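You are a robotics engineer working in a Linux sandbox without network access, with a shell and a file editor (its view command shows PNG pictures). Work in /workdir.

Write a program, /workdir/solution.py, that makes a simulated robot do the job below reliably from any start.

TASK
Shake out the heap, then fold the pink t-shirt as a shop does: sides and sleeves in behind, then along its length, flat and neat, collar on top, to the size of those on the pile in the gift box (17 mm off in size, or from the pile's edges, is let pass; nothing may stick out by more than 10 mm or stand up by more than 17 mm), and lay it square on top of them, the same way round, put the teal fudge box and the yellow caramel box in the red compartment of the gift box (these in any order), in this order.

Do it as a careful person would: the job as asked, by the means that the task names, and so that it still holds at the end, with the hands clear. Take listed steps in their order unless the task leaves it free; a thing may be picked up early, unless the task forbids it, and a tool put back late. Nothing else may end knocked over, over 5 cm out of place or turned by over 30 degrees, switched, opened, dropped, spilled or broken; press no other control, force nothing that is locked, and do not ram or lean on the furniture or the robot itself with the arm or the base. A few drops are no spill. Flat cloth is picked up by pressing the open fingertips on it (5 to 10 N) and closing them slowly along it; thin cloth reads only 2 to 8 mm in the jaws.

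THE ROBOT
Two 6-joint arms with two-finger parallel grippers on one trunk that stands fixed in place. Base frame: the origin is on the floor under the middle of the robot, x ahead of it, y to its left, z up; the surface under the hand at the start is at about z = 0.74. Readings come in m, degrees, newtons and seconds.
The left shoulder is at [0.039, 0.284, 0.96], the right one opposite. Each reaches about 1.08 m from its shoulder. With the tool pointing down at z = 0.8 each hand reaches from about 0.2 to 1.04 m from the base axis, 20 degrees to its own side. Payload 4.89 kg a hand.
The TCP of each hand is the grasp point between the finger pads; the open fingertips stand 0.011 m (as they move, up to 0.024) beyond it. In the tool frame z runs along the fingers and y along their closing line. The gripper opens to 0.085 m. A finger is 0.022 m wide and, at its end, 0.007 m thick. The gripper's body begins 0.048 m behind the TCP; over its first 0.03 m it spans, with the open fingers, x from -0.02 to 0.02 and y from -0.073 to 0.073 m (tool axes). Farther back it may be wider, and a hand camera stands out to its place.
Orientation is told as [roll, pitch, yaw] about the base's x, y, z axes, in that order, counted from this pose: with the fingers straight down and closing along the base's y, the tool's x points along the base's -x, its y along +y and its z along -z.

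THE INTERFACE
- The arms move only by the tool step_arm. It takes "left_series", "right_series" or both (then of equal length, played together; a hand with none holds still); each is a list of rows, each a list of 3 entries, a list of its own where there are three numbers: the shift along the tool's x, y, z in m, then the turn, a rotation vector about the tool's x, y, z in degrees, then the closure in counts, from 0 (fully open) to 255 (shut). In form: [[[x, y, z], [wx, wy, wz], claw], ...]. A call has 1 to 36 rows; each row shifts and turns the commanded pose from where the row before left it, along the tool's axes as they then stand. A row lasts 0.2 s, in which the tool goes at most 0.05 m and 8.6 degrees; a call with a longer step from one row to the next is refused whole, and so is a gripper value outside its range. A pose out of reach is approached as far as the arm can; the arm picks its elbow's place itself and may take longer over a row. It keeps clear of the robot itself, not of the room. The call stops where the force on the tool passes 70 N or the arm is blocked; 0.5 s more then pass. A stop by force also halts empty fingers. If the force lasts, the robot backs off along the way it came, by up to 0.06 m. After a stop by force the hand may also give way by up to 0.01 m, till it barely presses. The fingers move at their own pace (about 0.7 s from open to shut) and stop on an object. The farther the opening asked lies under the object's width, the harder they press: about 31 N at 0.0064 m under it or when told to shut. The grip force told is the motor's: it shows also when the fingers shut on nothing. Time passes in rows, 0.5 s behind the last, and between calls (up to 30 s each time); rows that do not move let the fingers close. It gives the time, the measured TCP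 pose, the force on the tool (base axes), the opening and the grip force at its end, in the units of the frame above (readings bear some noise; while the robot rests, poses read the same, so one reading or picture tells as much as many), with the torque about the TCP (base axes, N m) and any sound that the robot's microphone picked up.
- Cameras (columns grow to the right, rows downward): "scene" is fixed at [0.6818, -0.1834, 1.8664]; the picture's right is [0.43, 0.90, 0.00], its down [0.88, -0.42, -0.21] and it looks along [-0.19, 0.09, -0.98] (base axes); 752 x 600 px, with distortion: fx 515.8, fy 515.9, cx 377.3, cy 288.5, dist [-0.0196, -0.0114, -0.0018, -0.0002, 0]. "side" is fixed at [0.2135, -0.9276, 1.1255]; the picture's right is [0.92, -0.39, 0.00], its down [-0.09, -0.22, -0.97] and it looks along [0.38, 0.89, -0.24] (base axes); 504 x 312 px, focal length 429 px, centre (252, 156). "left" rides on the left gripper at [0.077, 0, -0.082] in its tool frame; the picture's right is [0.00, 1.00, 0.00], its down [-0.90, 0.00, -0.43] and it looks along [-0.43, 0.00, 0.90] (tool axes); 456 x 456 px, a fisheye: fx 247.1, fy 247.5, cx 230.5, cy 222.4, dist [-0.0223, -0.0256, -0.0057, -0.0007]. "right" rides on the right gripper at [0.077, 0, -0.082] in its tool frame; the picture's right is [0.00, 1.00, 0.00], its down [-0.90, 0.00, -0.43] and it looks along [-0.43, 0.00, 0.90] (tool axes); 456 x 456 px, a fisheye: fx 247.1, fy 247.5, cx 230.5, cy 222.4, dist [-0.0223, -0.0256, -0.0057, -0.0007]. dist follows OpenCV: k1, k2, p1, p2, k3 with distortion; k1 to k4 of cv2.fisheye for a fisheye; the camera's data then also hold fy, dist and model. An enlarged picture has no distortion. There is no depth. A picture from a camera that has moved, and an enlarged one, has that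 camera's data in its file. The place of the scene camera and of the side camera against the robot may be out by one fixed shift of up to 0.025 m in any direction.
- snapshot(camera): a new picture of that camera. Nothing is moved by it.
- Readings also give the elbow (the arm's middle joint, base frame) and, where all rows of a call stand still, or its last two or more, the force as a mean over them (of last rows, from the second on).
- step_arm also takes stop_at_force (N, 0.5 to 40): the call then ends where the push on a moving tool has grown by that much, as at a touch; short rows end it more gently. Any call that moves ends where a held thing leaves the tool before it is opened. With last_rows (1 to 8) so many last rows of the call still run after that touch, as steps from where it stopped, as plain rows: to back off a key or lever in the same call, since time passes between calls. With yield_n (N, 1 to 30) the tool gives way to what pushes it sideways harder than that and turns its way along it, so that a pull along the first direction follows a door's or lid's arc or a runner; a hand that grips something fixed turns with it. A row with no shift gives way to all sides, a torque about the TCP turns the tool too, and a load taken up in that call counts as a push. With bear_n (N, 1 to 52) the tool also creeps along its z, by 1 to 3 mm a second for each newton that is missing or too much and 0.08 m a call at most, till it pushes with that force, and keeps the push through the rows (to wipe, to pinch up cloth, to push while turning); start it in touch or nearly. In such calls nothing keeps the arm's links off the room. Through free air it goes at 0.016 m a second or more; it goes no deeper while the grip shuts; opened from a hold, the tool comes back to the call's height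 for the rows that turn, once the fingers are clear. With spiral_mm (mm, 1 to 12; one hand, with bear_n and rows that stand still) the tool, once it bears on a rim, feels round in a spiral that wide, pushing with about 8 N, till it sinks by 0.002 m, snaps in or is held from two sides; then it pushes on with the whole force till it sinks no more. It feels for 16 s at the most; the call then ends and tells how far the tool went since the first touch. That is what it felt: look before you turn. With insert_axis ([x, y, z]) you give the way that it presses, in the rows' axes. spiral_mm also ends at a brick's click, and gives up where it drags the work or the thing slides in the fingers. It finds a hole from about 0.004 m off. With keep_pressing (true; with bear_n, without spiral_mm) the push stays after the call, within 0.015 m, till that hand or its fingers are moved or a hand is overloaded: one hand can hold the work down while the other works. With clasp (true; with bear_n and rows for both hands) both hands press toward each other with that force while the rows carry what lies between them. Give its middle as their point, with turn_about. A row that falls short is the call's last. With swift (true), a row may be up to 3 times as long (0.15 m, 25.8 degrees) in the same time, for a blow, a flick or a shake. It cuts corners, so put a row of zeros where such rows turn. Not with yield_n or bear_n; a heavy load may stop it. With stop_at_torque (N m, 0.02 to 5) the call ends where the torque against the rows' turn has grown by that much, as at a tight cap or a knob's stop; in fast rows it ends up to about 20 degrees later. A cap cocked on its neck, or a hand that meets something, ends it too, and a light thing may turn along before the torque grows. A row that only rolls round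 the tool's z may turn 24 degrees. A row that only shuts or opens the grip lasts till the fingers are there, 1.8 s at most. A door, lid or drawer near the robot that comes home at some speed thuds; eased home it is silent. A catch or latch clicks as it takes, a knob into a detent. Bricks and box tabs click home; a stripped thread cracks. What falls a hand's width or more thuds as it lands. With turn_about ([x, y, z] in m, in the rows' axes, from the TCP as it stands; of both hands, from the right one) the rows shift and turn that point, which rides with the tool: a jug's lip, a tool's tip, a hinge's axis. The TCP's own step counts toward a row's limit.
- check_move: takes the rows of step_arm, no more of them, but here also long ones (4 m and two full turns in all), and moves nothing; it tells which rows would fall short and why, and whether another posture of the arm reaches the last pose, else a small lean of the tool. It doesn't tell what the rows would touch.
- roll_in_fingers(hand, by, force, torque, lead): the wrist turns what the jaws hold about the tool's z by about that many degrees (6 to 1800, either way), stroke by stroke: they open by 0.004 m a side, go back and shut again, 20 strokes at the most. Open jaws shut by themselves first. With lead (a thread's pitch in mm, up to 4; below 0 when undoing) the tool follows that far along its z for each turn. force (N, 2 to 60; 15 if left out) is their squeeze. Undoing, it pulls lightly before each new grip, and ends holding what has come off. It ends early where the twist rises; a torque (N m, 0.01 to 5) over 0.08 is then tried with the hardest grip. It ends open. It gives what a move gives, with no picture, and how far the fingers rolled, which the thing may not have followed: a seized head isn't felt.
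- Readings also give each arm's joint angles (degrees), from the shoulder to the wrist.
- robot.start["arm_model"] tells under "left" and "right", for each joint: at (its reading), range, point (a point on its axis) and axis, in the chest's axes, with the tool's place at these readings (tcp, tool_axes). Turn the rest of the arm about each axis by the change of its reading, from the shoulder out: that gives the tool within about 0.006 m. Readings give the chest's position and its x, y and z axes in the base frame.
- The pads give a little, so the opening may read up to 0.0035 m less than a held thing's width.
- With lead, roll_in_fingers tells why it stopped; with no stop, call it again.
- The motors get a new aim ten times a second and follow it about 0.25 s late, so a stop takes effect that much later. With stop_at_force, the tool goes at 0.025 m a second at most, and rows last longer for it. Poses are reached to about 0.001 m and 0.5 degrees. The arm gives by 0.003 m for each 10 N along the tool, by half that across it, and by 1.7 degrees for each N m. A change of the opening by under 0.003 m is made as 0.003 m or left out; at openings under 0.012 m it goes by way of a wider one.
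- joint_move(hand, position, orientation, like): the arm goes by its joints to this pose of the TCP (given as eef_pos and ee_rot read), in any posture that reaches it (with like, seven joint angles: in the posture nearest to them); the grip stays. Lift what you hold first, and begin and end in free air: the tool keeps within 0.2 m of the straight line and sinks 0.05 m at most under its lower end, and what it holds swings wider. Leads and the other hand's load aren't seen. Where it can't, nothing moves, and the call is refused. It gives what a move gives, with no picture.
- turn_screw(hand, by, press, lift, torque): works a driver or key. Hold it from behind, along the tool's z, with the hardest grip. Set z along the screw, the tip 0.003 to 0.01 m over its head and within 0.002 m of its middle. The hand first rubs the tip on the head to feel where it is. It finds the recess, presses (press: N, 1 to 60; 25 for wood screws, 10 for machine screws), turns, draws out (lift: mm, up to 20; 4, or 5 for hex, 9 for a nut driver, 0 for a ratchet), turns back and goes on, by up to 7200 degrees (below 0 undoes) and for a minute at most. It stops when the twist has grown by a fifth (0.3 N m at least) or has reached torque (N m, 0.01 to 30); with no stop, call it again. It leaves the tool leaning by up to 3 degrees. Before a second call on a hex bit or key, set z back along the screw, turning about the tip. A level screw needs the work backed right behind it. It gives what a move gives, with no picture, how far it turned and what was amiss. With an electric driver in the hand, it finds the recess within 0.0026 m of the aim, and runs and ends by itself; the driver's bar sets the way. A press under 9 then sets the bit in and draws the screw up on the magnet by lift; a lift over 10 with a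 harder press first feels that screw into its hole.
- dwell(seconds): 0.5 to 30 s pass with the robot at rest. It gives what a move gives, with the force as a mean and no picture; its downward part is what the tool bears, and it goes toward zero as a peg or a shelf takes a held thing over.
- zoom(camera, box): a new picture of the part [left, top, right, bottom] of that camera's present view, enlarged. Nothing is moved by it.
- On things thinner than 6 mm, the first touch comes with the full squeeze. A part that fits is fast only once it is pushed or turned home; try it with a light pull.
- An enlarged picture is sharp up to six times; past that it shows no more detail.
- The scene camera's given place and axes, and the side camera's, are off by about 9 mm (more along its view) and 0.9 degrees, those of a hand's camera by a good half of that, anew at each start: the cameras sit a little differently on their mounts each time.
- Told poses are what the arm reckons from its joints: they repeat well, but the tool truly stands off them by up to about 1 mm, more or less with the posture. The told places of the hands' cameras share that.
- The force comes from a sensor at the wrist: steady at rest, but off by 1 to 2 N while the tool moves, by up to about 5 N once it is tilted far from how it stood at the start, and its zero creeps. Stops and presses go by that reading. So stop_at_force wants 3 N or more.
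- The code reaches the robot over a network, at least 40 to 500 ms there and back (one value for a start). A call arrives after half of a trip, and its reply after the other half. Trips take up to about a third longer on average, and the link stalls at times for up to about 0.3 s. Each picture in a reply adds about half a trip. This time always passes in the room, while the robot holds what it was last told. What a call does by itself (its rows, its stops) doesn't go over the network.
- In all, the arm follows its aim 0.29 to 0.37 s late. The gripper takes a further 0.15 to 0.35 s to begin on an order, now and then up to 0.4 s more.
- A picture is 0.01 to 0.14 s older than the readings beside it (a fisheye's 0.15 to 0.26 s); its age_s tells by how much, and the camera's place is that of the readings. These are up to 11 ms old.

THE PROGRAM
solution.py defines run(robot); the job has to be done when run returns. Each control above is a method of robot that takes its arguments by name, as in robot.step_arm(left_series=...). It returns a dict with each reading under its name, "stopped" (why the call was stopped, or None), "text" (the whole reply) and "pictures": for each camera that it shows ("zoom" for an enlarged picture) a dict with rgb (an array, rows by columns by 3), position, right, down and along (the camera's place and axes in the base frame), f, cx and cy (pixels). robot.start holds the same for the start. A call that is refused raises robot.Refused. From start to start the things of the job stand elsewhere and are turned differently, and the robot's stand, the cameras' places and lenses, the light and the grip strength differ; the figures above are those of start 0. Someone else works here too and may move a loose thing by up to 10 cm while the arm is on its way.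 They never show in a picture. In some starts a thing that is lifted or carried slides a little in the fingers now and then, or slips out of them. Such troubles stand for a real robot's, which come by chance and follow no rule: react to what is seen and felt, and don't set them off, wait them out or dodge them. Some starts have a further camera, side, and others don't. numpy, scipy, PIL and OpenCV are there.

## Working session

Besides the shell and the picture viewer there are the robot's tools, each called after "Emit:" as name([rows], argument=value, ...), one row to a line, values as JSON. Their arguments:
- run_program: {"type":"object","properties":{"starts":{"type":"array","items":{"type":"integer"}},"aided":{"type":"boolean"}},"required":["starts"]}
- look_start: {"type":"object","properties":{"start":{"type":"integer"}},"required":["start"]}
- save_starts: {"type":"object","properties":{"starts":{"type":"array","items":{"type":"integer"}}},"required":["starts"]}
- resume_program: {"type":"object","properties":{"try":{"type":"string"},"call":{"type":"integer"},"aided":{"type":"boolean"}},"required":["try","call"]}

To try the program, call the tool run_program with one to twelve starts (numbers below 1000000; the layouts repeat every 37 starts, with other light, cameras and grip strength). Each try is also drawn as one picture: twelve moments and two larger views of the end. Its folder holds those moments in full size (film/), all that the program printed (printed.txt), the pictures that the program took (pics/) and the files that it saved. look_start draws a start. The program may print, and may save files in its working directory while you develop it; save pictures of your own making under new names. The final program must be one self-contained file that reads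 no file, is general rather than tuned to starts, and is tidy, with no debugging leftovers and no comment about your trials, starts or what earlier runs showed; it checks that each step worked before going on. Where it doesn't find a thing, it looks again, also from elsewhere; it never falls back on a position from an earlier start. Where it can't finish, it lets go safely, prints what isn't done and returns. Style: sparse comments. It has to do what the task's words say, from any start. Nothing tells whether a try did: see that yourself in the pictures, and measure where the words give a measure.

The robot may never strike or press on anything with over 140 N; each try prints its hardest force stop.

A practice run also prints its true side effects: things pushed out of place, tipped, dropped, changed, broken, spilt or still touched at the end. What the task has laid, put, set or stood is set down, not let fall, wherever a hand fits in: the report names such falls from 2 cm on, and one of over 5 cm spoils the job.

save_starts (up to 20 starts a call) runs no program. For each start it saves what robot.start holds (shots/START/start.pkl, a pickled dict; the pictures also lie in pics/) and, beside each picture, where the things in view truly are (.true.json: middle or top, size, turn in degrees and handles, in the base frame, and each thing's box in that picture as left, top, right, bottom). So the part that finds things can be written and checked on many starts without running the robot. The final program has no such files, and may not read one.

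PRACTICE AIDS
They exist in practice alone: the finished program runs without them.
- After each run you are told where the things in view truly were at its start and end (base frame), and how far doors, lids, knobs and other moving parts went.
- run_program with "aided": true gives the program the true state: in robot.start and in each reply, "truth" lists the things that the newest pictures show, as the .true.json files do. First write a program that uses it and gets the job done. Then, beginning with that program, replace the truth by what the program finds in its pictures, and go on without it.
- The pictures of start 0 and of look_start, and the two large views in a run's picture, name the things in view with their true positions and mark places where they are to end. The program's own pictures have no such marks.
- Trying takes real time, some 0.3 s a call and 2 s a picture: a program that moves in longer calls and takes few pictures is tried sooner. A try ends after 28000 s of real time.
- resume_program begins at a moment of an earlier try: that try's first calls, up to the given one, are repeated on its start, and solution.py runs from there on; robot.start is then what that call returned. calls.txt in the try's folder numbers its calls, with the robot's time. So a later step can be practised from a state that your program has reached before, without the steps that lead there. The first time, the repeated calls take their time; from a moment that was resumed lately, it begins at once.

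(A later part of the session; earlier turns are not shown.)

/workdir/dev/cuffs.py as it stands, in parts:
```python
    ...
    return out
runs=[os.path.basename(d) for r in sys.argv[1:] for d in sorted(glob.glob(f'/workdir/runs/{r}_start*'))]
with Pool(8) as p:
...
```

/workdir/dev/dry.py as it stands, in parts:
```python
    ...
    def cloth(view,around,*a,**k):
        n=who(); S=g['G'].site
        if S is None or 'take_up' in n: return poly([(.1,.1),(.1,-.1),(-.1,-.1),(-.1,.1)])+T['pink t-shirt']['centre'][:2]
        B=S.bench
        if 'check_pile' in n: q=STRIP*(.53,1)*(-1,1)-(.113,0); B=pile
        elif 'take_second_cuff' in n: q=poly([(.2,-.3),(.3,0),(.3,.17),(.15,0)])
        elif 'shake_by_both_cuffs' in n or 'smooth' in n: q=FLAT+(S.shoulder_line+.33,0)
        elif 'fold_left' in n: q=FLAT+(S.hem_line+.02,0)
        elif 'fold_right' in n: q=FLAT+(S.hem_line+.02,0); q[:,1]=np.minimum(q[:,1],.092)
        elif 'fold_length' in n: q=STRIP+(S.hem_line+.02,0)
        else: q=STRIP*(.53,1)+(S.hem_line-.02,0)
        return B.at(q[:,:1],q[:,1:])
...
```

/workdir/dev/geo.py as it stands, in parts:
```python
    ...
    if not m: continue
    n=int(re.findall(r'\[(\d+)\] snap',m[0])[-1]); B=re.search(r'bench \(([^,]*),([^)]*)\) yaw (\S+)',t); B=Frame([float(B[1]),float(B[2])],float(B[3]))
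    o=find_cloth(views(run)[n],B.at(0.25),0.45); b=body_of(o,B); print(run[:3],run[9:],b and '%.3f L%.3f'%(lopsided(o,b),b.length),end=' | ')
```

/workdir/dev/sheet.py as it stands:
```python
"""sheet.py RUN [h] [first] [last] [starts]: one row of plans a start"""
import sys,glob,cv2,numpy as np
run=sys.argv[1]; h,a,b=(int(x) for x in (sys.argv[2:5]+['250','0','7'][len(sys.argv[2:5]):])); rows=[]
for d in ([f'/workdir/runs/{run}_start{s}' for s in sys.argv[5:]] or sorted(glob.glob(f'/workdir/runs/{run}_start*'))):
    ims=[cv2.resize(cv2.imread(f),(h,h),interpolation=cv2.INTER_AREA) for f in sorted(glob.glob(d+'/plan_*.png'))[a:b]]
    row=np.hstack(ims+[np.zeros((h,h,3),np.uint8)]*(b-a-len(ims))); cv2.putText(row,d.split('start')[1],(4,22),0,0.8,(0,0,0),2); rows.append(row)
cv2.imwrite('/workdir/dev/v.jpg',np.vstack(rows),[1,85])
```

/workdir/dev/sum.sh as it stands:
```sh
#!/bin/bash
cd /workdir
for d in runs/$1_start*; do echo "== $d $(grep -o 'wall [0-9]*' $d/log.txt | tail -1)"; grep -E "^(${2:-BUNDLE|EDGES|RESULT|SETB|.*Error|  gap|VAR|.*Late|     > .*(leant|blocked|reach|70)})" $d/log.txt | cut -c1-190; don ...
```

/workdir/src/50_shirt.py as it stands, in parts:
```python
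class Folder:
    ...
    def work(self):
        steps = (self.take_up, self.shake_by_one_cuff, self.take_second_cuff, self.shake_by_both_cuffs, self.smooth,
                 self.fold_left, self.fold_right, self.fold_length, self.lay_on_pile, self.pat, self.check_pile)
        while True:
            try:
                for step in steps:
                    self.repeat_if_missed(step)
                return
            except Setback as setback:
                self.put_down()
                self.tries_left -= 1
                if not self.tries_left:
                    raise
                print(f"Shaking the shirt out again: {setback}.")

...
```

Emit:
run_program(starts=[8,17,2,10,15,9,12,3,6,13,14,4], aided=true)

```text
start 8: the program ran to its end; ended at 305 s after 138 calls; force stops 0; side effects: none; picture: runs/026_start8/film.png
truly, at the start (base frame, m): pink t-shirt middle [0.854, -0.403, 0.772], its own corners (two of the hem, then the upper outer ends) [[0.889, -0.474, 0.741], [0.854, -0.41, 0.741], [0.926, -0.319, 0.741], [0.805, -0.483, 0.741]], the middle of its top edge [0.843, -0.316, 0.745], 20% lying open; teal fudge box middle [0.463, 0.277, 0.76], turned -88.0 degrees; red compartment of the gift box top [0.543, 0.219, 0.752], turned -88.0 degrees; yellow caramel box middle [0.467, 0.157, 0.76], turned -88.0 degrees; folded white t-shirt middle [0.706, 0.223, 0.783], turned -88.0 degrees; present board middle [0.647, 0.222, 0.744], turned -88.0 degrees; brown gift box middle [0.679, 0.223, 0.762], turned -88.0 degrees; folded red t-shirt middle [0.715, 0.225, 0.762], turned -89.0 degrees
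truly, at the end (base frame, m): pink t-shirt middle [0.668, -0.2, 0.744], its own corners (two of the hem, then the upper outer ends) [[0.884, -0.033, 0.742], [0.866, -0.351, 0.741], [0.535, -0.371, 0.741], [0.549, 0.033, 0.749]], the middle of its top edge [0.475, -0.213, 0.742], 94% lying open; teal fudge box middle [0.463, 0.277, 0.76], turned -88.0 degrees; red compartment of the gift box top [0.543, 0.219, 0.752], turned -88.0 degrees; yellow caramel box middle [0.467, 0.157, 0.76], turned -88.0 degrees; folded white t-shirt middle [0.706, 0.223, 0.783], turned -88.0 degrees; brown gift box middle [0.679, 0.223, 0.762], turned -88.0 degrees; present board middle [0.647, 0.222, 0.744], turned -88.0 degrees; folded red t-shirt middle [0.715, 0.225, 0.762], turned -89.0 degrees
Shaking the shirt out again: a shoulder or sleeve is rolled up.
Shaking the shirt out again: a shoulder or sleeve is rolled up.
Shaking the shirt out again: a shoulder or sleeve is rolled up.

start 17: the program ran to its end; ended at 263 s after 117 calls; force stops 0; side effects: none; picture: runs/026_start17/film.png
truly, at the start (base frame, m): pink t-shirt middle [0.871, -0.382, 0.772], its own corners (two of the hem, then the upper outer ends) [[0.892, -0.459, 0.741], [0.869, -0.389, 0.741], [0.958, -0.314, 0.741], [0.807, -0.451, 0.741]], the middle of its top edge [0.877, -0.295, 0.745], 21% lying open; teal fudge box middle [0.472, 0.328, 0.76], turned -93.0 degrees; red compartment of the gift box top [0.548, 0.264, 0.752], turned -93.0 degrees; yellow caramel box middle [0.467, 0.208, 0.76], turned -93.0 degrees; folded white t-shirt middle [0.711, 0.255, 0.783], turned -92.0 degrees; present board middle [0.651, 0.259, 0.744], turned -93.0 degrees; brown gift box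 middle [0.684, 0.258, 0.762], turned -93.0 degrees; folded red t-shirt middle [0.717, 0.253, 0.762], turned -93.0 degrees
truly, at the end (base frame, m): pink t-shirt middle [0.524, -0.112, 0.75], its own corners (two of the hem, then the upper outer ends) [[0.494, 0.088, 0.754], [0.665, -0.092, 0.744], [0.488, -0.38, 0.75], [0.497, 0.09, 0.755]], the middle of its top edge [0.574, -0.149, 0.752], 38% lying open; teal fudge box middle [0.472, 0.328, 0.76], turned -93.0 degrees; red compartment of the gift box top [0.548, 0.264, 0.752], turned -93.0 degrees; yellow caramel box middle [0.467, 0.208, 0.76], turned -93.0 degrees; folded white t-shirt middle [0.711, 0.255, 0.783], turned -92.0 degrees; folded red t-shirt middle [0.717, 0.253, 0.762], turned -93.0 degrees; brown gift box middle [0.684, 0.258, 0.762], turned -93.0 degrees; present board middle [0.651, 0.259, 0.744], turned -93.0 degrees
Shaking the shirt out again: it isn't folded to size.
Shaking the shirt out again: its other cuff isn't to be seen.
Shaking the shirt out again: its other cuff isn't to be seen.

start 2: the program ran to its end; ended at 350 s after 155 calls; force stops 0; side effects: none; picture: runs/026_start2/film.png
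truly, at the start (base frame, m): pink t-shirt middle [0.613, -0.433, 0.772], its own corners (two of the hem, then the upper outer ends) [[0.562, -0.493, 0.741], [0.606, -0.435, 0.741], [0.719, -0.466, 0.741], [0.52, -0.419, 0.741]], the middle of its top edge [0.688, -0.388, 0.745], 21% lying open; teal fudge box middle [0.905, 0.309, 0.76], turned -132.0 degrees; red compartment of the gift box top [0.923, 0.212, 0.752], turned -132.0 degrees; yellow caramel box middle [0.825, 0.22, 0.76], turned -132.0 degrees
truly, at the end (base frame, m): pink t-shirt middle [0.727, -0.191, 0.754], its own corners (two of the hem, then the upper outer ends) [[0.807, -0.149, 0.749], [0.8, -0.226, 0.749], [0.717, -0.236, 0.749], [0.769, -0.242, 0.754]], the middle of its top edge [0.841, -0.195, 0.746], 27% lying open; teal fudge box middle [0.905, 0.309, 0.76], turned -132.0 degrees; red compartment of the gift box top [0.923, 0.212, 0.752], turned -132.0 degrees; yellow caramel box middle [0.825, 0.22, 0.76], turned -132.0 degrees
Shaking the shirt out again: it isn't folded to size.
Shaking the shirt out again: its other cuff isn't to be seen.
Shaking the shirt out again: it isn't folded to size.

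start 10: the program ran to its end; ended at 298 s after 139 calls; force stops 0; side effects: none; picture: runs/026_start10/film.png
truly, at the start (base frame, m): pink t-shirt middle [0.557, -0.312, 0.772], its own corners (two of the hem, then the upper outer ends) [[0.517, -0.381, 0.741], [0.55, -0.316, 0.741], [0.666, -0.326, 0.741], [0.462, -0.315, 0.741]], the middle of its top edge [0.622, -0.255, 0.745], 21% lying open; teal fudge box middle [0.841, 0.407, 0.76], turned 8.0 degrees; red compartment of the gift box top [0.848, 0.286, 0.752], turned -132.0 degrees; yellow caramel box middle [0.749, 0.293, 0.76], turned -132.0 degrees
truly, at the end (base frame, m): pink t-shirt middle [0.41, -0.185, 0.744], its own corners (two of the hem, then the upper outer ends) [[0.583, -0.062, 0.754], [0.36, 0.013, 0.642], [0.518, -0.143, 0.747], [0.465, -0.391, 0.745]], the middle of its top edge [0.372, -0.353, 0.741], 53% lying open; teal fudge box middle [0.841, 0.407, 0.76], turned 8.0 degrees; red compartment of the gift box top [0.848, 0.286, 0.752], turned -132.0 degrees; yellow caramel box middle [0.749, 0.293, 0.76], turned -132.0 degrees
Shaking the shirt out again: it doesn't lie flat.
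Shaking the shirt out again: it isn't folded to size.
Shaking the shirt out again: its other cuff isn't to be seen.

start 15: the program ran to its end; ended at 292 s after 127 calls; force stops 0; side effects: none; picture: runs/026_start15/film.png
truly, at the start (base frame, m): pink t-shirt middle [0.993, -0.368, 0.772], its own corners (two of the hem, then the upper outer ends) [[0.976, -0.445, 0.741], [0.988, -0.373, 0.741], [1.101, -0.347, 0.741], [0.904, -0.4, 0.741]], the middle of its top edge [1.037, -0.293, 0.745], 21% lying open; teal fudge box middle [0.626, 0.322, 0.76], turned -94.0 degrees; red compartment of the gift box top [0.701, 0.257, 0.752], turned -94.0 degrees; yellow caramel box middle [0.618, 0.202, 0.76], turned -94.0 degrees; present board middle [0.804, 0.25, 0.744], turned -94.0 degrees; folded white t-shirt middle [0.863, 0.245, 0.783], turned -93.0 degrees; brown gift box middle [0.836, 0.248, 0.762], turned -94.0 degrees; folded red t-shirt middle [0.869, 0.243, 0.762], turned -94.0 degrees
truly, at the end (base frame, m): pink t-shirt middle [0.74, -0.124, 0.745], its own corners (two of the hem, then the upper outer ends) [[0.937, 0.049, 0.742], [0.947, -0.259, 0.75], [0.634, -0.381, 0.747], [0.675, 0.106, 0.754]], the middle of its top edge [0.728, -0.144, 0.746], 73% lying open; teal fudge box middle [0.626, 0.322, 0.76], turned -94.0 degrees; red compartment of the gift box top [0.701, 0.257, 0.752], turned -94.0 degrees; yellow caramel box middle [0.618, 0.202, 0.76], turned -94.0 degrees; folded white t-shirt middle [0.863, 0.245, 0.783], turned -93.0 degrees; present board middle [0.804, 0.25, 0.744], turned -94.0 degrees; brown gift box middle [0.836, 0.248, 0.762], turned -94.0 degrees; folded red t-shirt middle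 [0.869, 0.243, 0.762], turned -94.0 degrees
Shaking the shirt out again: its other cuff isn't to be seen.
Shaking the shirt out again: its other cuff isn't to be seen.
Shaking the shirt out again: its other cuff isn't to be seen.
Shaking the shirt out again: its other cuff isn't to be seen.
Shaking the shirt out again: its hem doesn't lie open.

start 9: the program ran to its end; ended at 355 s after 151 calls; force stops 0; side effects: none; picture: runs/026_start9/film.png
truly, at the start (base frame, m): pink t-shirt middle [0.735, -0.347, 0.772], its own corners (two of the hem, then the upper outer ends) [[0.708, -0.422, 0.741], [0.729, -0.352, 0.741], [0.845, -0.339, 0.741], [0.642, -0.368, 0.741]], the middle of its top edge [0.788, -0.278, 0.745], 21% lying open; teal fudge box middle [0.382, 0.319, 0.76], turned -93.0 degrees; red compartment of the gift box top [0.457, 0.255, 0.752], turned -93.0 degrees; yellow caramel box middle [0.364, 0.178, 0.76], turned 16.0 degrees; folded white t-shirt middle [0.62, 0.245, 0.783], turned -93.0 degrees; folded red t-shirt middle [0.626, 0.243, 0.762], turned -93.0 degrees; brown gift box middle [0.593, 0.247, 0.762], turned -93.0 degrees; present board middle [0.561, 0.249, 0.744], turned -93.0 degrees
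truly, at the end (base frame, m): pink t-shirt middle [0.556, -0.15, 0.744], its own corners (two of the hem, then the upper outer ends) [[0.78, 0.012, 0.742], [0.771, -0.306, 0.743], [0.422, -0.314, 0.744], [0.44, 0.084, 0.748]], the middle of its top edge [0.363, -0.16, 0.742], 94% lying open; teal fudge box middle [0.382, 0.319, 0.76], turned -93.0 degrees; red compartment of the gift box top [0.457, 0.255, 0.752], turned -93.0 degrees; yellow caramel box middle [0.364, 0.178, 0.76], turned 16.0 degrees; folded white t-shirt middle [0.62, 0.245, 0.783], turned -93.0 degrees; present board middle [0.561, 0.249, 0.744], turned -93.0 degrees; brown gift box middle [0.593, 0.247, 0.762], turned -93.0 degrees; folded red t-shirt middle [0.626, 0.243, 0.762], turned -93.0 degrees
Shaking the shirt out again: a shoulder or sleeve is rolled up.
Shaking the shirt out again: a shoulder or sleeve is rolled up.
Shaking the shirt out again: a shoulder or sleeve is rolled up.

start 12: the program ran to its end; ended at 292 s after 133 calls; force stops 0; side effects: none; picture: runs/026_start12/film.png
truly, at the start (base frame, m): pink t-shirt middle [0.575, -0.413, 0.772], its own corners (two of the hem, then the upper outer ends) [[0.554, -0.49, 0.741], [0.57, -0.418, 0.741], [0.684, -0.397, 0.741], [0.485, -0.441, 0.741]], the middle of its top edge [0.623, -0.341, 0.745], 21% lying open; teal fudge box middle [0.271, 0.239, 0.76], turned -88.0 degrees; red compartment of the gift box top [0.351, 0.181, 0.752], turned -88.0 degrees; yellow caramel box middle [0.264, 0.135, 0.76], turned 62.0 degrees; folded white t-shirt middle [0.514, 0.184, 0.783], turned -88.0 degrees; folded red t-shirt middle [0.522, 0.186, 0.762], turned -89.0 degrees; brown gift box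 middle [0.487, 0.185, 0.762], turned -88.0 degrees; present board middle [0.454, 0.184, 0.744], turned -88.0 degrees
truly, at the end (base frame, m): pink t-shirt middle [0.654, -0.237, 0.756], its own corners (two of the hem, then the upper outer ends) [[0.743, -0.211, 0.757], [0.728, -0.285, 0.753], [0.631, -0.306, 0.749], [0.634, -0.198, 0.749]], the middle of its top edge [0.758, -0.23, 0.76], 23% lying open; teal fudge box middle [0.271, 0.239, 0.76], turned -88.0 degrees; red compartment of the gift box top [0.351, 0.181, 0.752], turned -88.0 degrees; yellow caramel box middle [0.264, 0.135, 0.76], turned 62.0 degrees; folded white t-shirt middle [0.514, 0.184, 0.783], turned -88.0 degrees; folded red t-shirt middle [0.522, 0.186, 0.762], turned -89.0 degrees; brown gift box middle [0.487, 0.185, 0.762], turned -88.0 degrees; present board middle [0.454, 0.184, 0.744], turned -88.0 degrees
Shaking the shirt out again: it doesn't lie flat.
Shaking the shirt out again: it isn't folded to size.

start 3: the program ran to its end; ended at 365 s after 147 calls; force stops 1, the hardest at 70 N; side effects: none; picture: runs/026_start3/film.png
truly, at the start (base frame, m): pink t-shirt middle [0.744, -0.4, 0.772], its own corners (two of the hem, then the upper outer ends) [[0.751, -0.479, 0.741], [0.74, -0.407, 0.741], [0.841, -0.348, 0.741], [0.668, -0.458, 0.741]], the middle of its top edge [0.764, -0.316, 0.745], 20% lying open; teal fudge box middle [0.373, 0.288, 0.76], turned -81.0 degrees; red compartment of the gift box top [0.46, 0.241, 0.752], turned -81.0 degrees; yellow caramel box middle [0.392, 0.169, 0.76], turned -81.0 degrees; folded white t-shirt middle [0.621, 0.266, 0.783], turned -80.0 degrees; folded red t-shirt middle [0.629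, 0.273, 0.762], turned -81.0 degrees; brown gift box middle [0.594, 0.263, 0.762], turned -81.0 degrees; present board middle [0.562, 0.258, 0.744], turned -81.0 degrees
truly, at the end (base frame, m): pink t-shirt middle [0.547, -0.185, 0.744], its own corners (two of the hem, then the upper outer ends) [[0.772, -0.332, 0.742], [0.763, -0.017, 0.746], [0.421, 0.046, 0.75], [0.438, -0.41, 0.748]], the middle of its top edge [0.345, -0.194, 0.742], 95% lying open; teal fudge box middle [0.373, 0.288, 0.76], turned -81.0 degrees; red compartment of the gift box top [0.46, 0.241, 0.752], turned -81.0 degrees; yellow caramel box middle [0.392, 0.169, 0.76], turned -81.0 degrees; folded white t-shirt middle [0.621, 0.266, 0.783], turned -80.0 degrees; present board middle [0.562, 0.258, 0.744], turned -81.0 degrees; brown gift box middle [0.594, 0.263, 0.762], turned -81.0 degrees; folded red t-shirt middle [0.629, 0.273, 0.762], turned -81.0 degrees
Shaking the shirt out again: a shoulder or sleeve is rolled up.
Shaking the shirt out again: a shoulder or sleeve is rolled up.
Shaking the shirt out again: an arm was stopped.
Shaking the shirt out again: it lies face up.

start 6: the program ran to its end; ended at 330 s after 151 calls; force stops 0; side effects: none; picture: runs/026_start6/film.png
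truly, at the start (base frame, m): pink t-shirt middle [0.786, -0.467, 0.772], its own corners (two of the hem, then the upper outer ends) [[0.776, -0.546, 0.741], [0.782, -0.473, 0.741], [0.893, -0.438, 0.741], [0.7, -0.506, 0.741]], the middle of its top edge [0.825, -0.389, 0.745], 20% lying open; teal fudge box middle [0.423, 0.257, 0.76], turned -87.0 degrees; red compartment of the gift box top [0.505, 0.201, 0.752], turned -87.0 degrees; yellow caramel box middle [0.429, 0.137, 0.76], turned -87.0 degrees; folded white t-shirt middle [0.668, 0.208, 0.783], turned -87.0 degrees; brown gift box middle [0.64, 0.208, 0.762], turned -87.0 degrees; folded red t-shirt middle [0.676, 0.211, 0.762], turned -87.0 degrees; present board middle [0.608, 0.206, 0.744], turned -87.0 degrees
truly, at the end (base frame, m): pink t-shirt middle [0.603, -0.22, 0.744], its own corners (two of the hem, then the upper outer ends) [[0.819, -0.052, 0.742], [0.816, -0.375, 0.742], [0.463, -0.385, 0.747], [0.484, 0.011, 0.748]], the middle of its top edge [0.412, -0.236, 0.742], 92% lying open; teal fudge box middle [0.423, 0.257, 0.76], turned -87.0 degrees; red compartment of the gift box top [0.505, 0.201, 0.752], turned -87.0 degrees; yellow caramel box middle [0.429, 0.137, 0.76], turned -87.0 degrees; folded white t-shirt middle [0.668, 0.208, 0.783], turned -87.0 degrees; brown gift box middle [0.64, 0.208, 0.762], turned -87.0 degrees; present board middle [0.608, 0.206, 0.744], turned -87.0 degrees; folded red t-shirt middle [0.676, 0.211, 0.762], turned -87.0 degrees
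Shaking the shirt out again: a shoulder or sleeve is rolled up.
Shaking the shirt out again: a shoulder or sleeve is rolled up.
Shaking the shirt out again: a shoulder or sleeve is rolled up.

start 13: the program ran to its end; ended at 496 s after 208 calls; force stops 0; side effects: none; picture: runs/026_start13/film.png
truly, at the start (base frame, m): pink t-shirt middle [0.647, -0.37, 0.772], its own corners (two of the hem, then the upper outer ends) [[0.657, -0.448, 0.741], [0.644, -0.377, 0.741], [0.743, -0.314, 0.741], [0.574, -0.429, 0.741]], the middle of its top edge [0.665, -0.285, 0.745], 20% lying open; teal fudge box middle [0.289, 0.261, 0.76], turned 96.0 degrees; red compartment of the gift box top [0.359, 0.208, 0.752], turned -99.0 degrees; yellow caramel box middle [0.267, 0.14, 0.76], turned -80.0 degrees; folded white t-shirt middle [0.52, 0.182, 0.783], turned -98.0 degrees; folded red t-shirt middle [0.526, 0.175, 0.762], turned -99.0 degrees; brown gift box middle [0.494, 0.187, 0.762], turned -99.0 degrees; present board middle [0.462, 0.192, 0.744], turned -99.0 degrees
truly, at the end (base frame, m): pink t-shirt middle [0.513, 0.181, 0.805], its own corners (two of the hem, then the upper outer ends) [[0.608, 0.201, 0.802], [0.592, 0.15, 0.802], [0.55, 0.128, 0.809], [0.511, 0.269, 0.798]], the middle of its top edge [0.621, 0.183, 0.798], 27% lying open; teal fudge box middle [0.367, 0.262, 0.764], turned 82.0 degrees; red compartment of the gift box top [0.359, 0.208, 0.752], turned -99.0 degrees; yellow caramel box middle [0.35, 0.151, 0.764], turned -98.0 degrees; red checked napkin middle [0.643, 0.663, 0.76], its own corners [[0.538, 0.686, 0.741], [0.593, 0.612, 0.741], [0.604, 0.583, 0.741], [0.755, 0.733, 0.741]], 26%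 lying open; folded white t-shirt middle [0.52, 0.182, 0.783], turned -98.0 degrees
Shaking the shirt out again: it isn't folded to size.
Shaking the shirt out again: its other cuff isn't to be seen.

start 14: the program ran to its end; ended at 246 s after 114 calls; force stops 0; side effects: none; picture: runs/026_start14/film.png
truly, at the start (base frame, m): pink t-shirt middle [0.652, -0.422, 0.772], its own corners (two of the hem, then the upper outer ends) [[0.676, -0.498, 0.741], [0.65, -0.43, 0.741], [0.736, -0.35, 0.741], [0.591, -0.494, 0.741]], the middle of its top edge [0.654, -0.335, 0.745], 21% lying open; teal fudge box middle [0.265, 0.289, 0.76], turned -26.0 degrees; red compartment of the gift box top [0.351, 0.235, 0.752], turned -94.0 degrees; yellow caramel box middle [0.258, 0.193, 0.76], turned 6.0 degrees; folded white t-shirt middle [0.513, 0.222, 0.783], turned -94.0 degrees; folded red t-shirt middle [0.519, 0.219, 0.762], turned -94.0 degrees; brown gift box middle [0.487, 0.225, 0.762], turned -94.0 degrees; present board middle [0.454, 0.228, 0.744], turned -94.0 degrees
truly, at the end (base frame, m): pink t-shirt middle [0.389, -0.224, 0.746], its own corners (two of the hem, then the upper outer ends) [[0.302, 0.032, 0.75], [0.479, -0.178, 0.741], [0.315, -0.476, 0.741], [0.579, -0.096, 0.743]], the middle of its top edge [0.5, -0.349, 0.742], 64% lying open; teal fudge box middle [0.265, 0.289, 0.76], turned -26.0 degrees; red compartment of the gift box top [0.351, 0.235, 0.752], turned -94.0 degrees; yellow caramel box middle [0.258, 0.193, 0.76], turned 6.0 degrees; folded white t-shirt middle [0.513, 0.222, 0.783], turned -94.0 degrees; folded red t-shirt middle [0.519, 0.219, 0.762], turned -94.0 degrees; brown gift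 box middle [0.487, 0.225, 0.762], turned -94.0 degrees; present board middle [0.454, 0.228, 0.744], turned -94.0 degrees
Shaking the shirt out again: its other cuff isn't to be seen.
Shaking the shirt out again: it lies face up.
Shaking the shirt out again: its other cuff isn't to be seen.

start 4: the program ran to its end; ended at 289 s after 139 calls; force stops 0; side effects: none; picture: runs/026_start4/film.png
truly, at the start (base frame, m): pink t-shirt middle [0.765, -0.458, 0.772], its own corners (two of the hem, then the upper outer ends) [[0.77, -0.537, 0.741], [0.761, -0.465, 0.741], [0.863, -0.407, 0.741], [0.688, -0.514, 0.741]], the middle of its top edge [0.786, -0.374, 0.745], 21% lying open; teal fudge box middle [0.378, 0.185, 0.76], turned -92.0 degrees; red compartment of the gift box top [0.454, 0.121, 0.752], turned -92.0 degrees; yellow caramel box middle [0.366, 0.088, 0.76], turned 36.0 degrees; folded white t-shirt middle [0.617, 0.113, 0.783], turned -92.0 degrees; folded red t-shirt middle [0.623, 0.111, 0.762], turned -93.0 degrees; brown gift box middle [0.59, 0.115, 0.762], turned -92.0 degrees; present board middle [0.557, 0.117, 0.744], turned -92.0 degrees
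truly, at the end (base frame, m): pink t-shirt middle [0.44, -0.272, 0.748], its own corners (two of the hem, then the upper outer ends) [[0.359, -0.509, 0.742], [0.584, -0.434, 0.742], [0.566, -0.092, 0.749], [0.393, -0.171, 0.744]], the middle of its top edge [0.406, -0.092, 0.755], 52% lying open; teal fudge box middle [0.378, 0.185, 0.76], turned -92.0 degrees; red compartment of the gift box top [0.454, 0.121, 0.752], turned -92.0 degrees; yellow caramel box middle [0.366, 0.088, 0.76], turned 36.0 degrees; folded white t-shirt middle [0.617, 0.113, 0.783], turned -92.0 degrees; folded red t-shirt middle [0.623, 0.111, 0.762], turned -93.0 degrees; brown gift box middle [0.59, 0.115, 0.762], turned -92.0 degrees; present board middle [0.557, 0.117, 0.744], turned -92.0 degrees
Shaking the shirt out again: a shoulder or sleeve is rolled up.
Shaking the shirt out again: it isn't folded to size.
Shaking the shirt out again: its other cuff isn't to be seen.
```

```bash
cd /workdir; dev/sum.sh 026 'BUNDLE|EDGES|RESULT|.*Error|  gap|     > .*(leant|blocked|reach|70)' | cut -c1-150; python3 dev/sheet.py 026 210 0 9 8 9 3 6 4 12 10 14
```

```text
== runs/026_start10 wall 1749
BUNDLE (0.7179,-0.1418) yaw -2.0 size 0.2088 x 0.1864 out 0.0067 print 0.0034 vs pile [ 0.026  -0.4035] 39.9
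== runs/026_start12 wall 1710
BUNDLE (0.6615,-0.2378) yaw 2.4 size 0.2132 x 0.1739 out 0.0029 print 0.0032 vs pile [ 0.1366 -0.4252] 0.7
== runs/026_start13 wall 2325
BUNDLE (0.6621,-0.2337) yaw 2.4 size 0.2111 x 0.1697 out 0.0038 print 0.0033 vs pile [ 0.2015 -0.3908] 10.6
BUNDLE (0.6762,-0.2301) yaw 0.7 size 0.2308 x 0.1803 out 0.0064 print 0.0036 vs pile [ 0.2152 -0.3853] 8.9
RESULT laid top 0.828 corners [[-100, -90], [112, -81], [79, 96], [-105, 74]] z [7, 17, 9, 11] hem [[80, 31], [71, -22]] neck [98. 12.]
EDGES [5. 0. 4. 6.]
RESULT  top 0.822 corners [[-103, -89], [114, -78], [81, 99], [-110, 74]] z [2, 10, 7, 4] hem [[84, 31], [76, -22]] neck [100.  15.]
BUNDLE (0.5192,0.1788) yaw -7.0 size 0.2316 x 0.1991 out 0.0086 print 0.0037 vs pile [ 0.0016 -0.0029] 1.1
== runs/026_start14 wall 1540
== runs/026_start15 wall 1777
== runs/026_start17 wall 1596
BUNDLE (0.7206,-0.1386) yaw -0.9 size 0.2182 x 0.1757 out 0.0018 print 0.0040 vs pile [ 0.0352 -0.3915] 2.8
== runs/026_start2 wall 1912
BUNDLE (0.7210,-0.1891) yaw 0.9 size 0.2102 x 0.1808 out 0.0025 print 0.0037 vs pile [-0.045  -0.4323] 42.4
BUNDLE (0.7404,-0.1888) yaw 0.1 size 0.2309 x 0.1770 out 0.0026 print 0.0036 vs pile [-0.0316 -0.4189] 41.6
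== runs/026_start3 wall 1901
     > stopped in row 1 (right hand): the force on the tool passed its limit at 70 N (the readings are from after the stop); the commanded pose is now
== runs/026_start4 wall 1640
BUNDLE (0.5843,-0.2818) yaw 2.2 size 0.2046 x 0.1777 out 0.0050 print 0.0027 vs pile [-0.0153 -0.3944] 4.8
== runs/026_start6 wall 1853
== runs/026_start8 wall 1716
== runs/026_start9 wall 1980
```

View /workdir/dev/v.jpg

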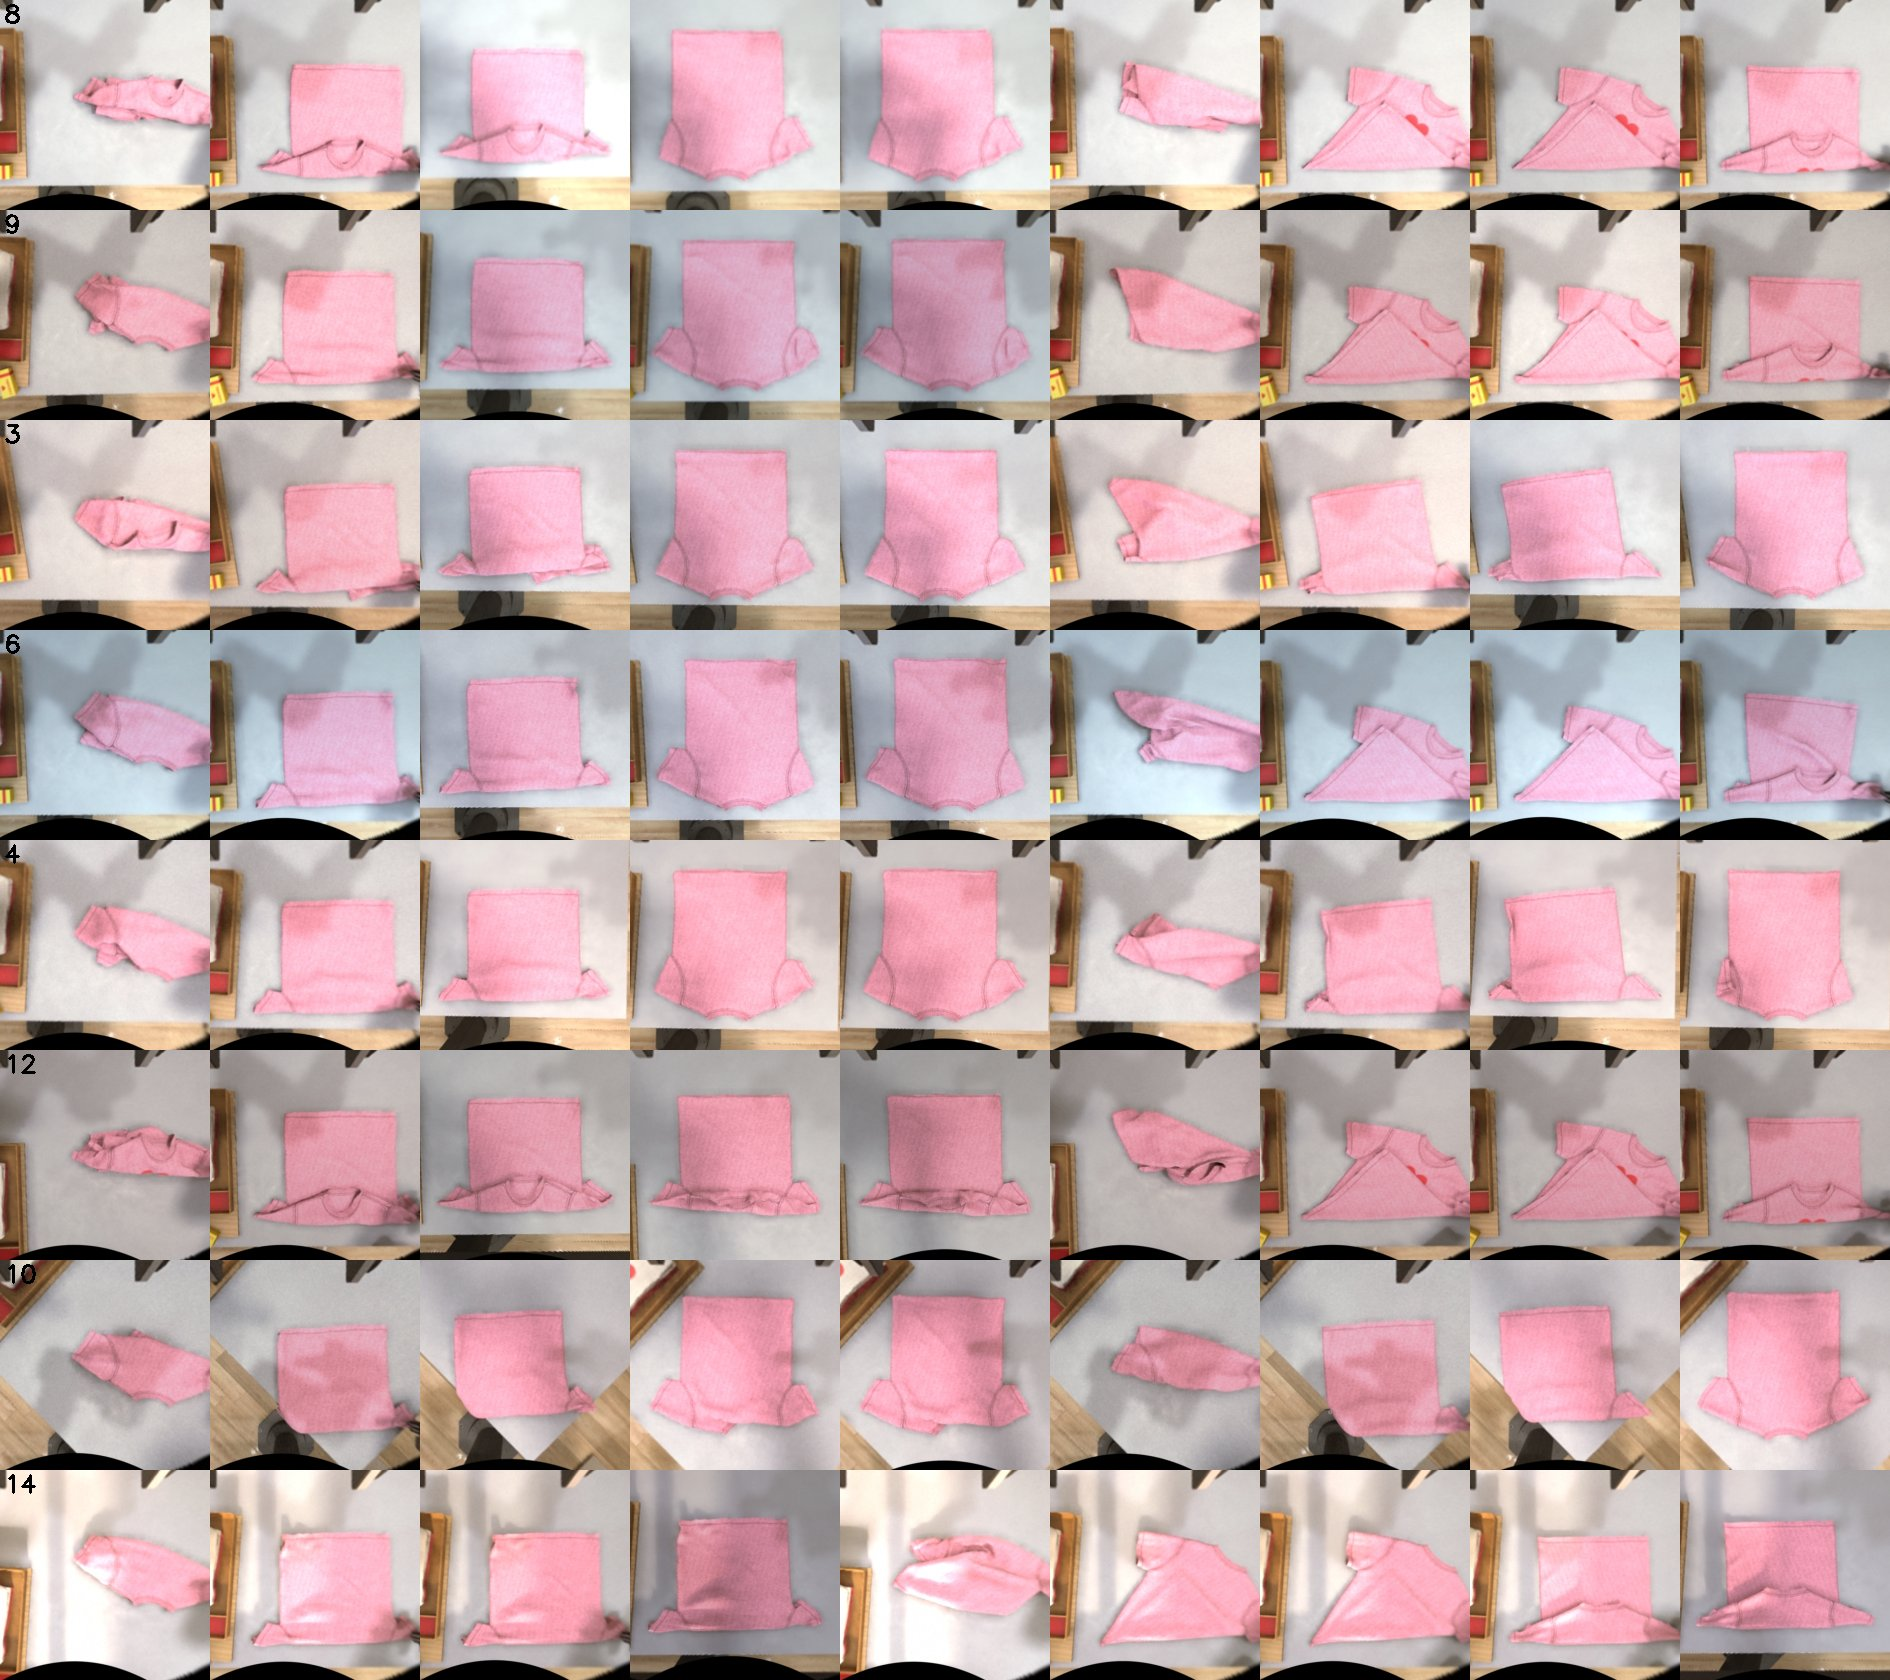

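```bash
cd /workdir && grep -n -A14 "def smooth" old/src_024/50_shirt.py | tail -4; grep -n -A22 "def smooth" old/src_024/50_shirt.py | tail -9;  grep -h VAR runs/024_start*/log.txt | cut -c1-200; python3 dev/sheet.py 024 270 1 7 0 1 10 11 7 9
```

```text
213-            return {h: self.arms.tips_at(h, frame.at(u, side * (half + 0.001)), TABLE + height, frame.yaw - 90)
214-                    for h, side in zip(HANDS, (1, -1))}
215-
216-        near, far = self.near, self.far
216-        near, far = self.near, self.far
217-        way = ((0.17, 0.2), (0.11, 0.39), (near, 0.43), (near, 0.43), (near + 0.03, 0.37), (near + 0.41, 0.035), (far - 0.02, 0.03), (far, 0.008))
218-        if self.style == 'peel':
219-            fold = self.lay - 0.025
220-            way = ((fold + 0.11, 0.2), (fold, 0.27), (fold, 0.27), (fold + 0.3, 0.035), (far - 0.01, 0.03), (far, 0.008))
221-        if self.style == 'drag':
222-            way = ((far - 0.01, 0.03), (far, 0.008))
223-        self.middle = self.bench.at(far - 0.2)
224-        self.carry([holding(hem, -0.02, 0.04)] + [holding(self.bench, *place) for place in way])
VAR 0 {'near': -0.1}
VAR 1 {'near': -0.07, 'far': 0.55}
VAR 10 {'near': -0.12}
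VAR 11 {'style': 'peel', 'lay': 0.0, 'far': 0.53}
VAR 17 {'style': 'drag', 'lay': -0.04}
VAR 7 {'near': -0.06, 'far': 0.5}
VAR 8 {'near': -0.14}
VAR 9 {'far': 0.56}
```

View /workdir/dev/v.jpg

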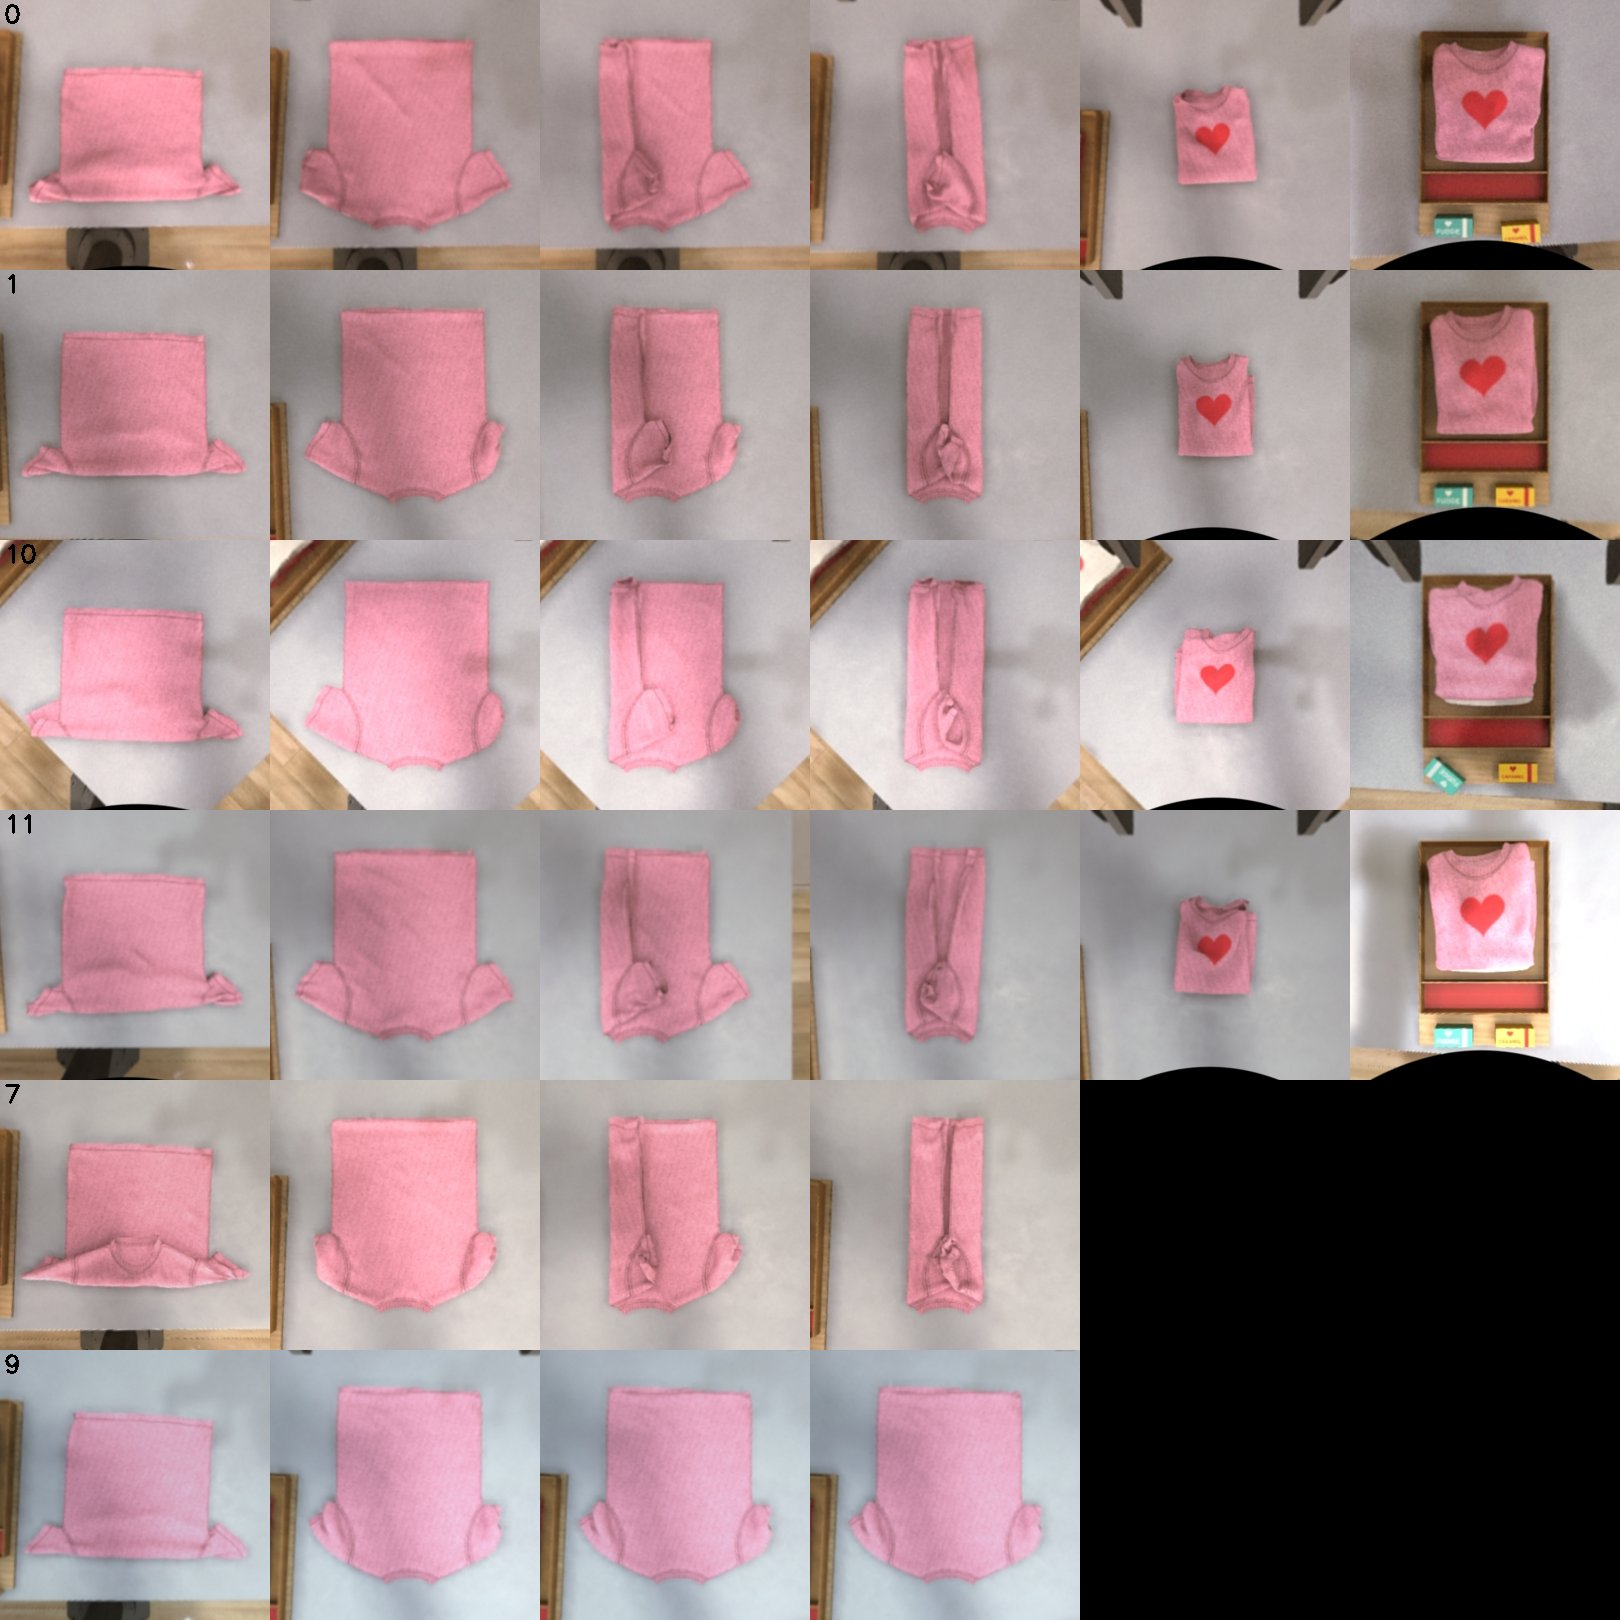

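```bash
cd /workdir && grep -B14 -A3 "passed its limit" runs/026_start3/log.txt | grep -v "^    T" | cut -c1-140; cat > dev/bund.py <<'E'
"""bund.py RUN [max]: strip, bundle (and pile) crops for each fold"""
import sys,glob,re,cv2,numpy as np
cells=[]
for d in sorted(sum((glob.glob(f'/workdir/runs/{r}_start*') if '_' not in r else [f'/workdir/runs/{r}'] for r in sys.argv[1:]),[])):
    t=open(d+'/log.txt').read(); n=0; step=''; seq=[]
    for l in t.split('\n'):
        m=re.match(r'\[(\d+)\]',l)
        if m: n=int(m[1])
        if l.startswith('STEP'): step=l.split()[1]
        if l.startswith('SEEN') and step=='fold_length': seq=[n]
        if l.startswith('BUNDLE'):
            if step=='lay_on_pile': seq=seq[:1]+[n]; cells.append([d,seq,l])
            else: cells[-1][1].append(n)
ims=[]
for d,seq,l in cells:
    row=[]
    for k,n in enumerate(seq):
        im=cv2.imread(f'{d}/plan_{n:03d}.png')
        row.append(cv2.resize(im[70:530,180:420],(136,260),interpolation=cv2.INTER_AREA) if k==0 else im[170:430,190:410] if k==1 else im[50:310,125:355])
    if len(row)<3: row.append(np.zeros((260,230,3),np.uint8))
    row=np.hstack(row[:3]); cv2.putText(row,d.split('start')[1],(2,16),0,0.55,(0,0,0),2); ims.append(row)
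ims+=[np.zeros_like(ims[0])]*(-len(ims)%3)
cv2.imwrite('/workdir/dev/v.jpg',np.vstack([np.hstack(ims[i:i+3]) for i in range(0,len(ims),3)]),[1,88])
E
python3 dev/bund.py 026
```

```text
CUFF -3.0 (0.4958,0.0359) yaw 57.4 size 0.0000 x 0.0000 -1.0
[91] step_arm n=5 {'swift': True} wall 1196 t=217.0
     left [0.449, 0.5001, 1.0813] [0.1, 0.1, 20.3] [0.0, -0.3, -0.5] 0.0853 0.1
[92] step_arm n=8 {'swift': True} wall 1198 t=219.6
     right [0.4262, -0.3863, 0.9038] [0.4, 0.3, -103.8] [0.2, 0.7, 0.9] 0.04 0.0
[93] step_arm n=5 {} wall 1203 t=221.5
     right [0.424, -0.3849, 0.7645] [-0.2, -0.2, -103.6] [0.5, 0.3, 0.9] 0.04 0.0
[94] step_arm n=1 {'bear_n': 7.0} wall 1216 t=223.7
     right [0.4237, -0.3846, 0.7643] [-0.3, -0.1, -103.6] [-0.7, 0.2, 1.2] 0.0023 39.5
STEP shake_by_one_cuff call 94
[95] step_arm n=15 {'swift': True} wall 1225 t=224.7
     right [0.4237, -0.3846, 0.7649] [-0.4, 0.0, -103.5] [0.6, -0.3, 2.1] 0.0023 40.2
     > stopped in row 1 (right hand): the force on the tool passed its limit at 70 N (the readings are from after the stop); the commanded p
SETBACK Setback an arm was stopped
STEP put_down call 95[ WARN:0@0.214] global loadsave.cpp:275 findDecoder imread_('/workdir/runs/026_start13/plan_181.png'): can't open/read file: check file path/integrity
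Traceback (most recent call last):
  File "/workdir/dev/bund.py", line 19, in <module>
    row.append(cv2.resize(im[70:530,180:420],(136,260),interpolation=cv2.INTER_AREA) if k==0 else im[170:430,190:410] if k==1 else im[50:310,125:355])
                                                                                                                                   ~~^^^^^^^^^^^^^^^^
TypeError: 'NoneType' object is not subscriptable
```

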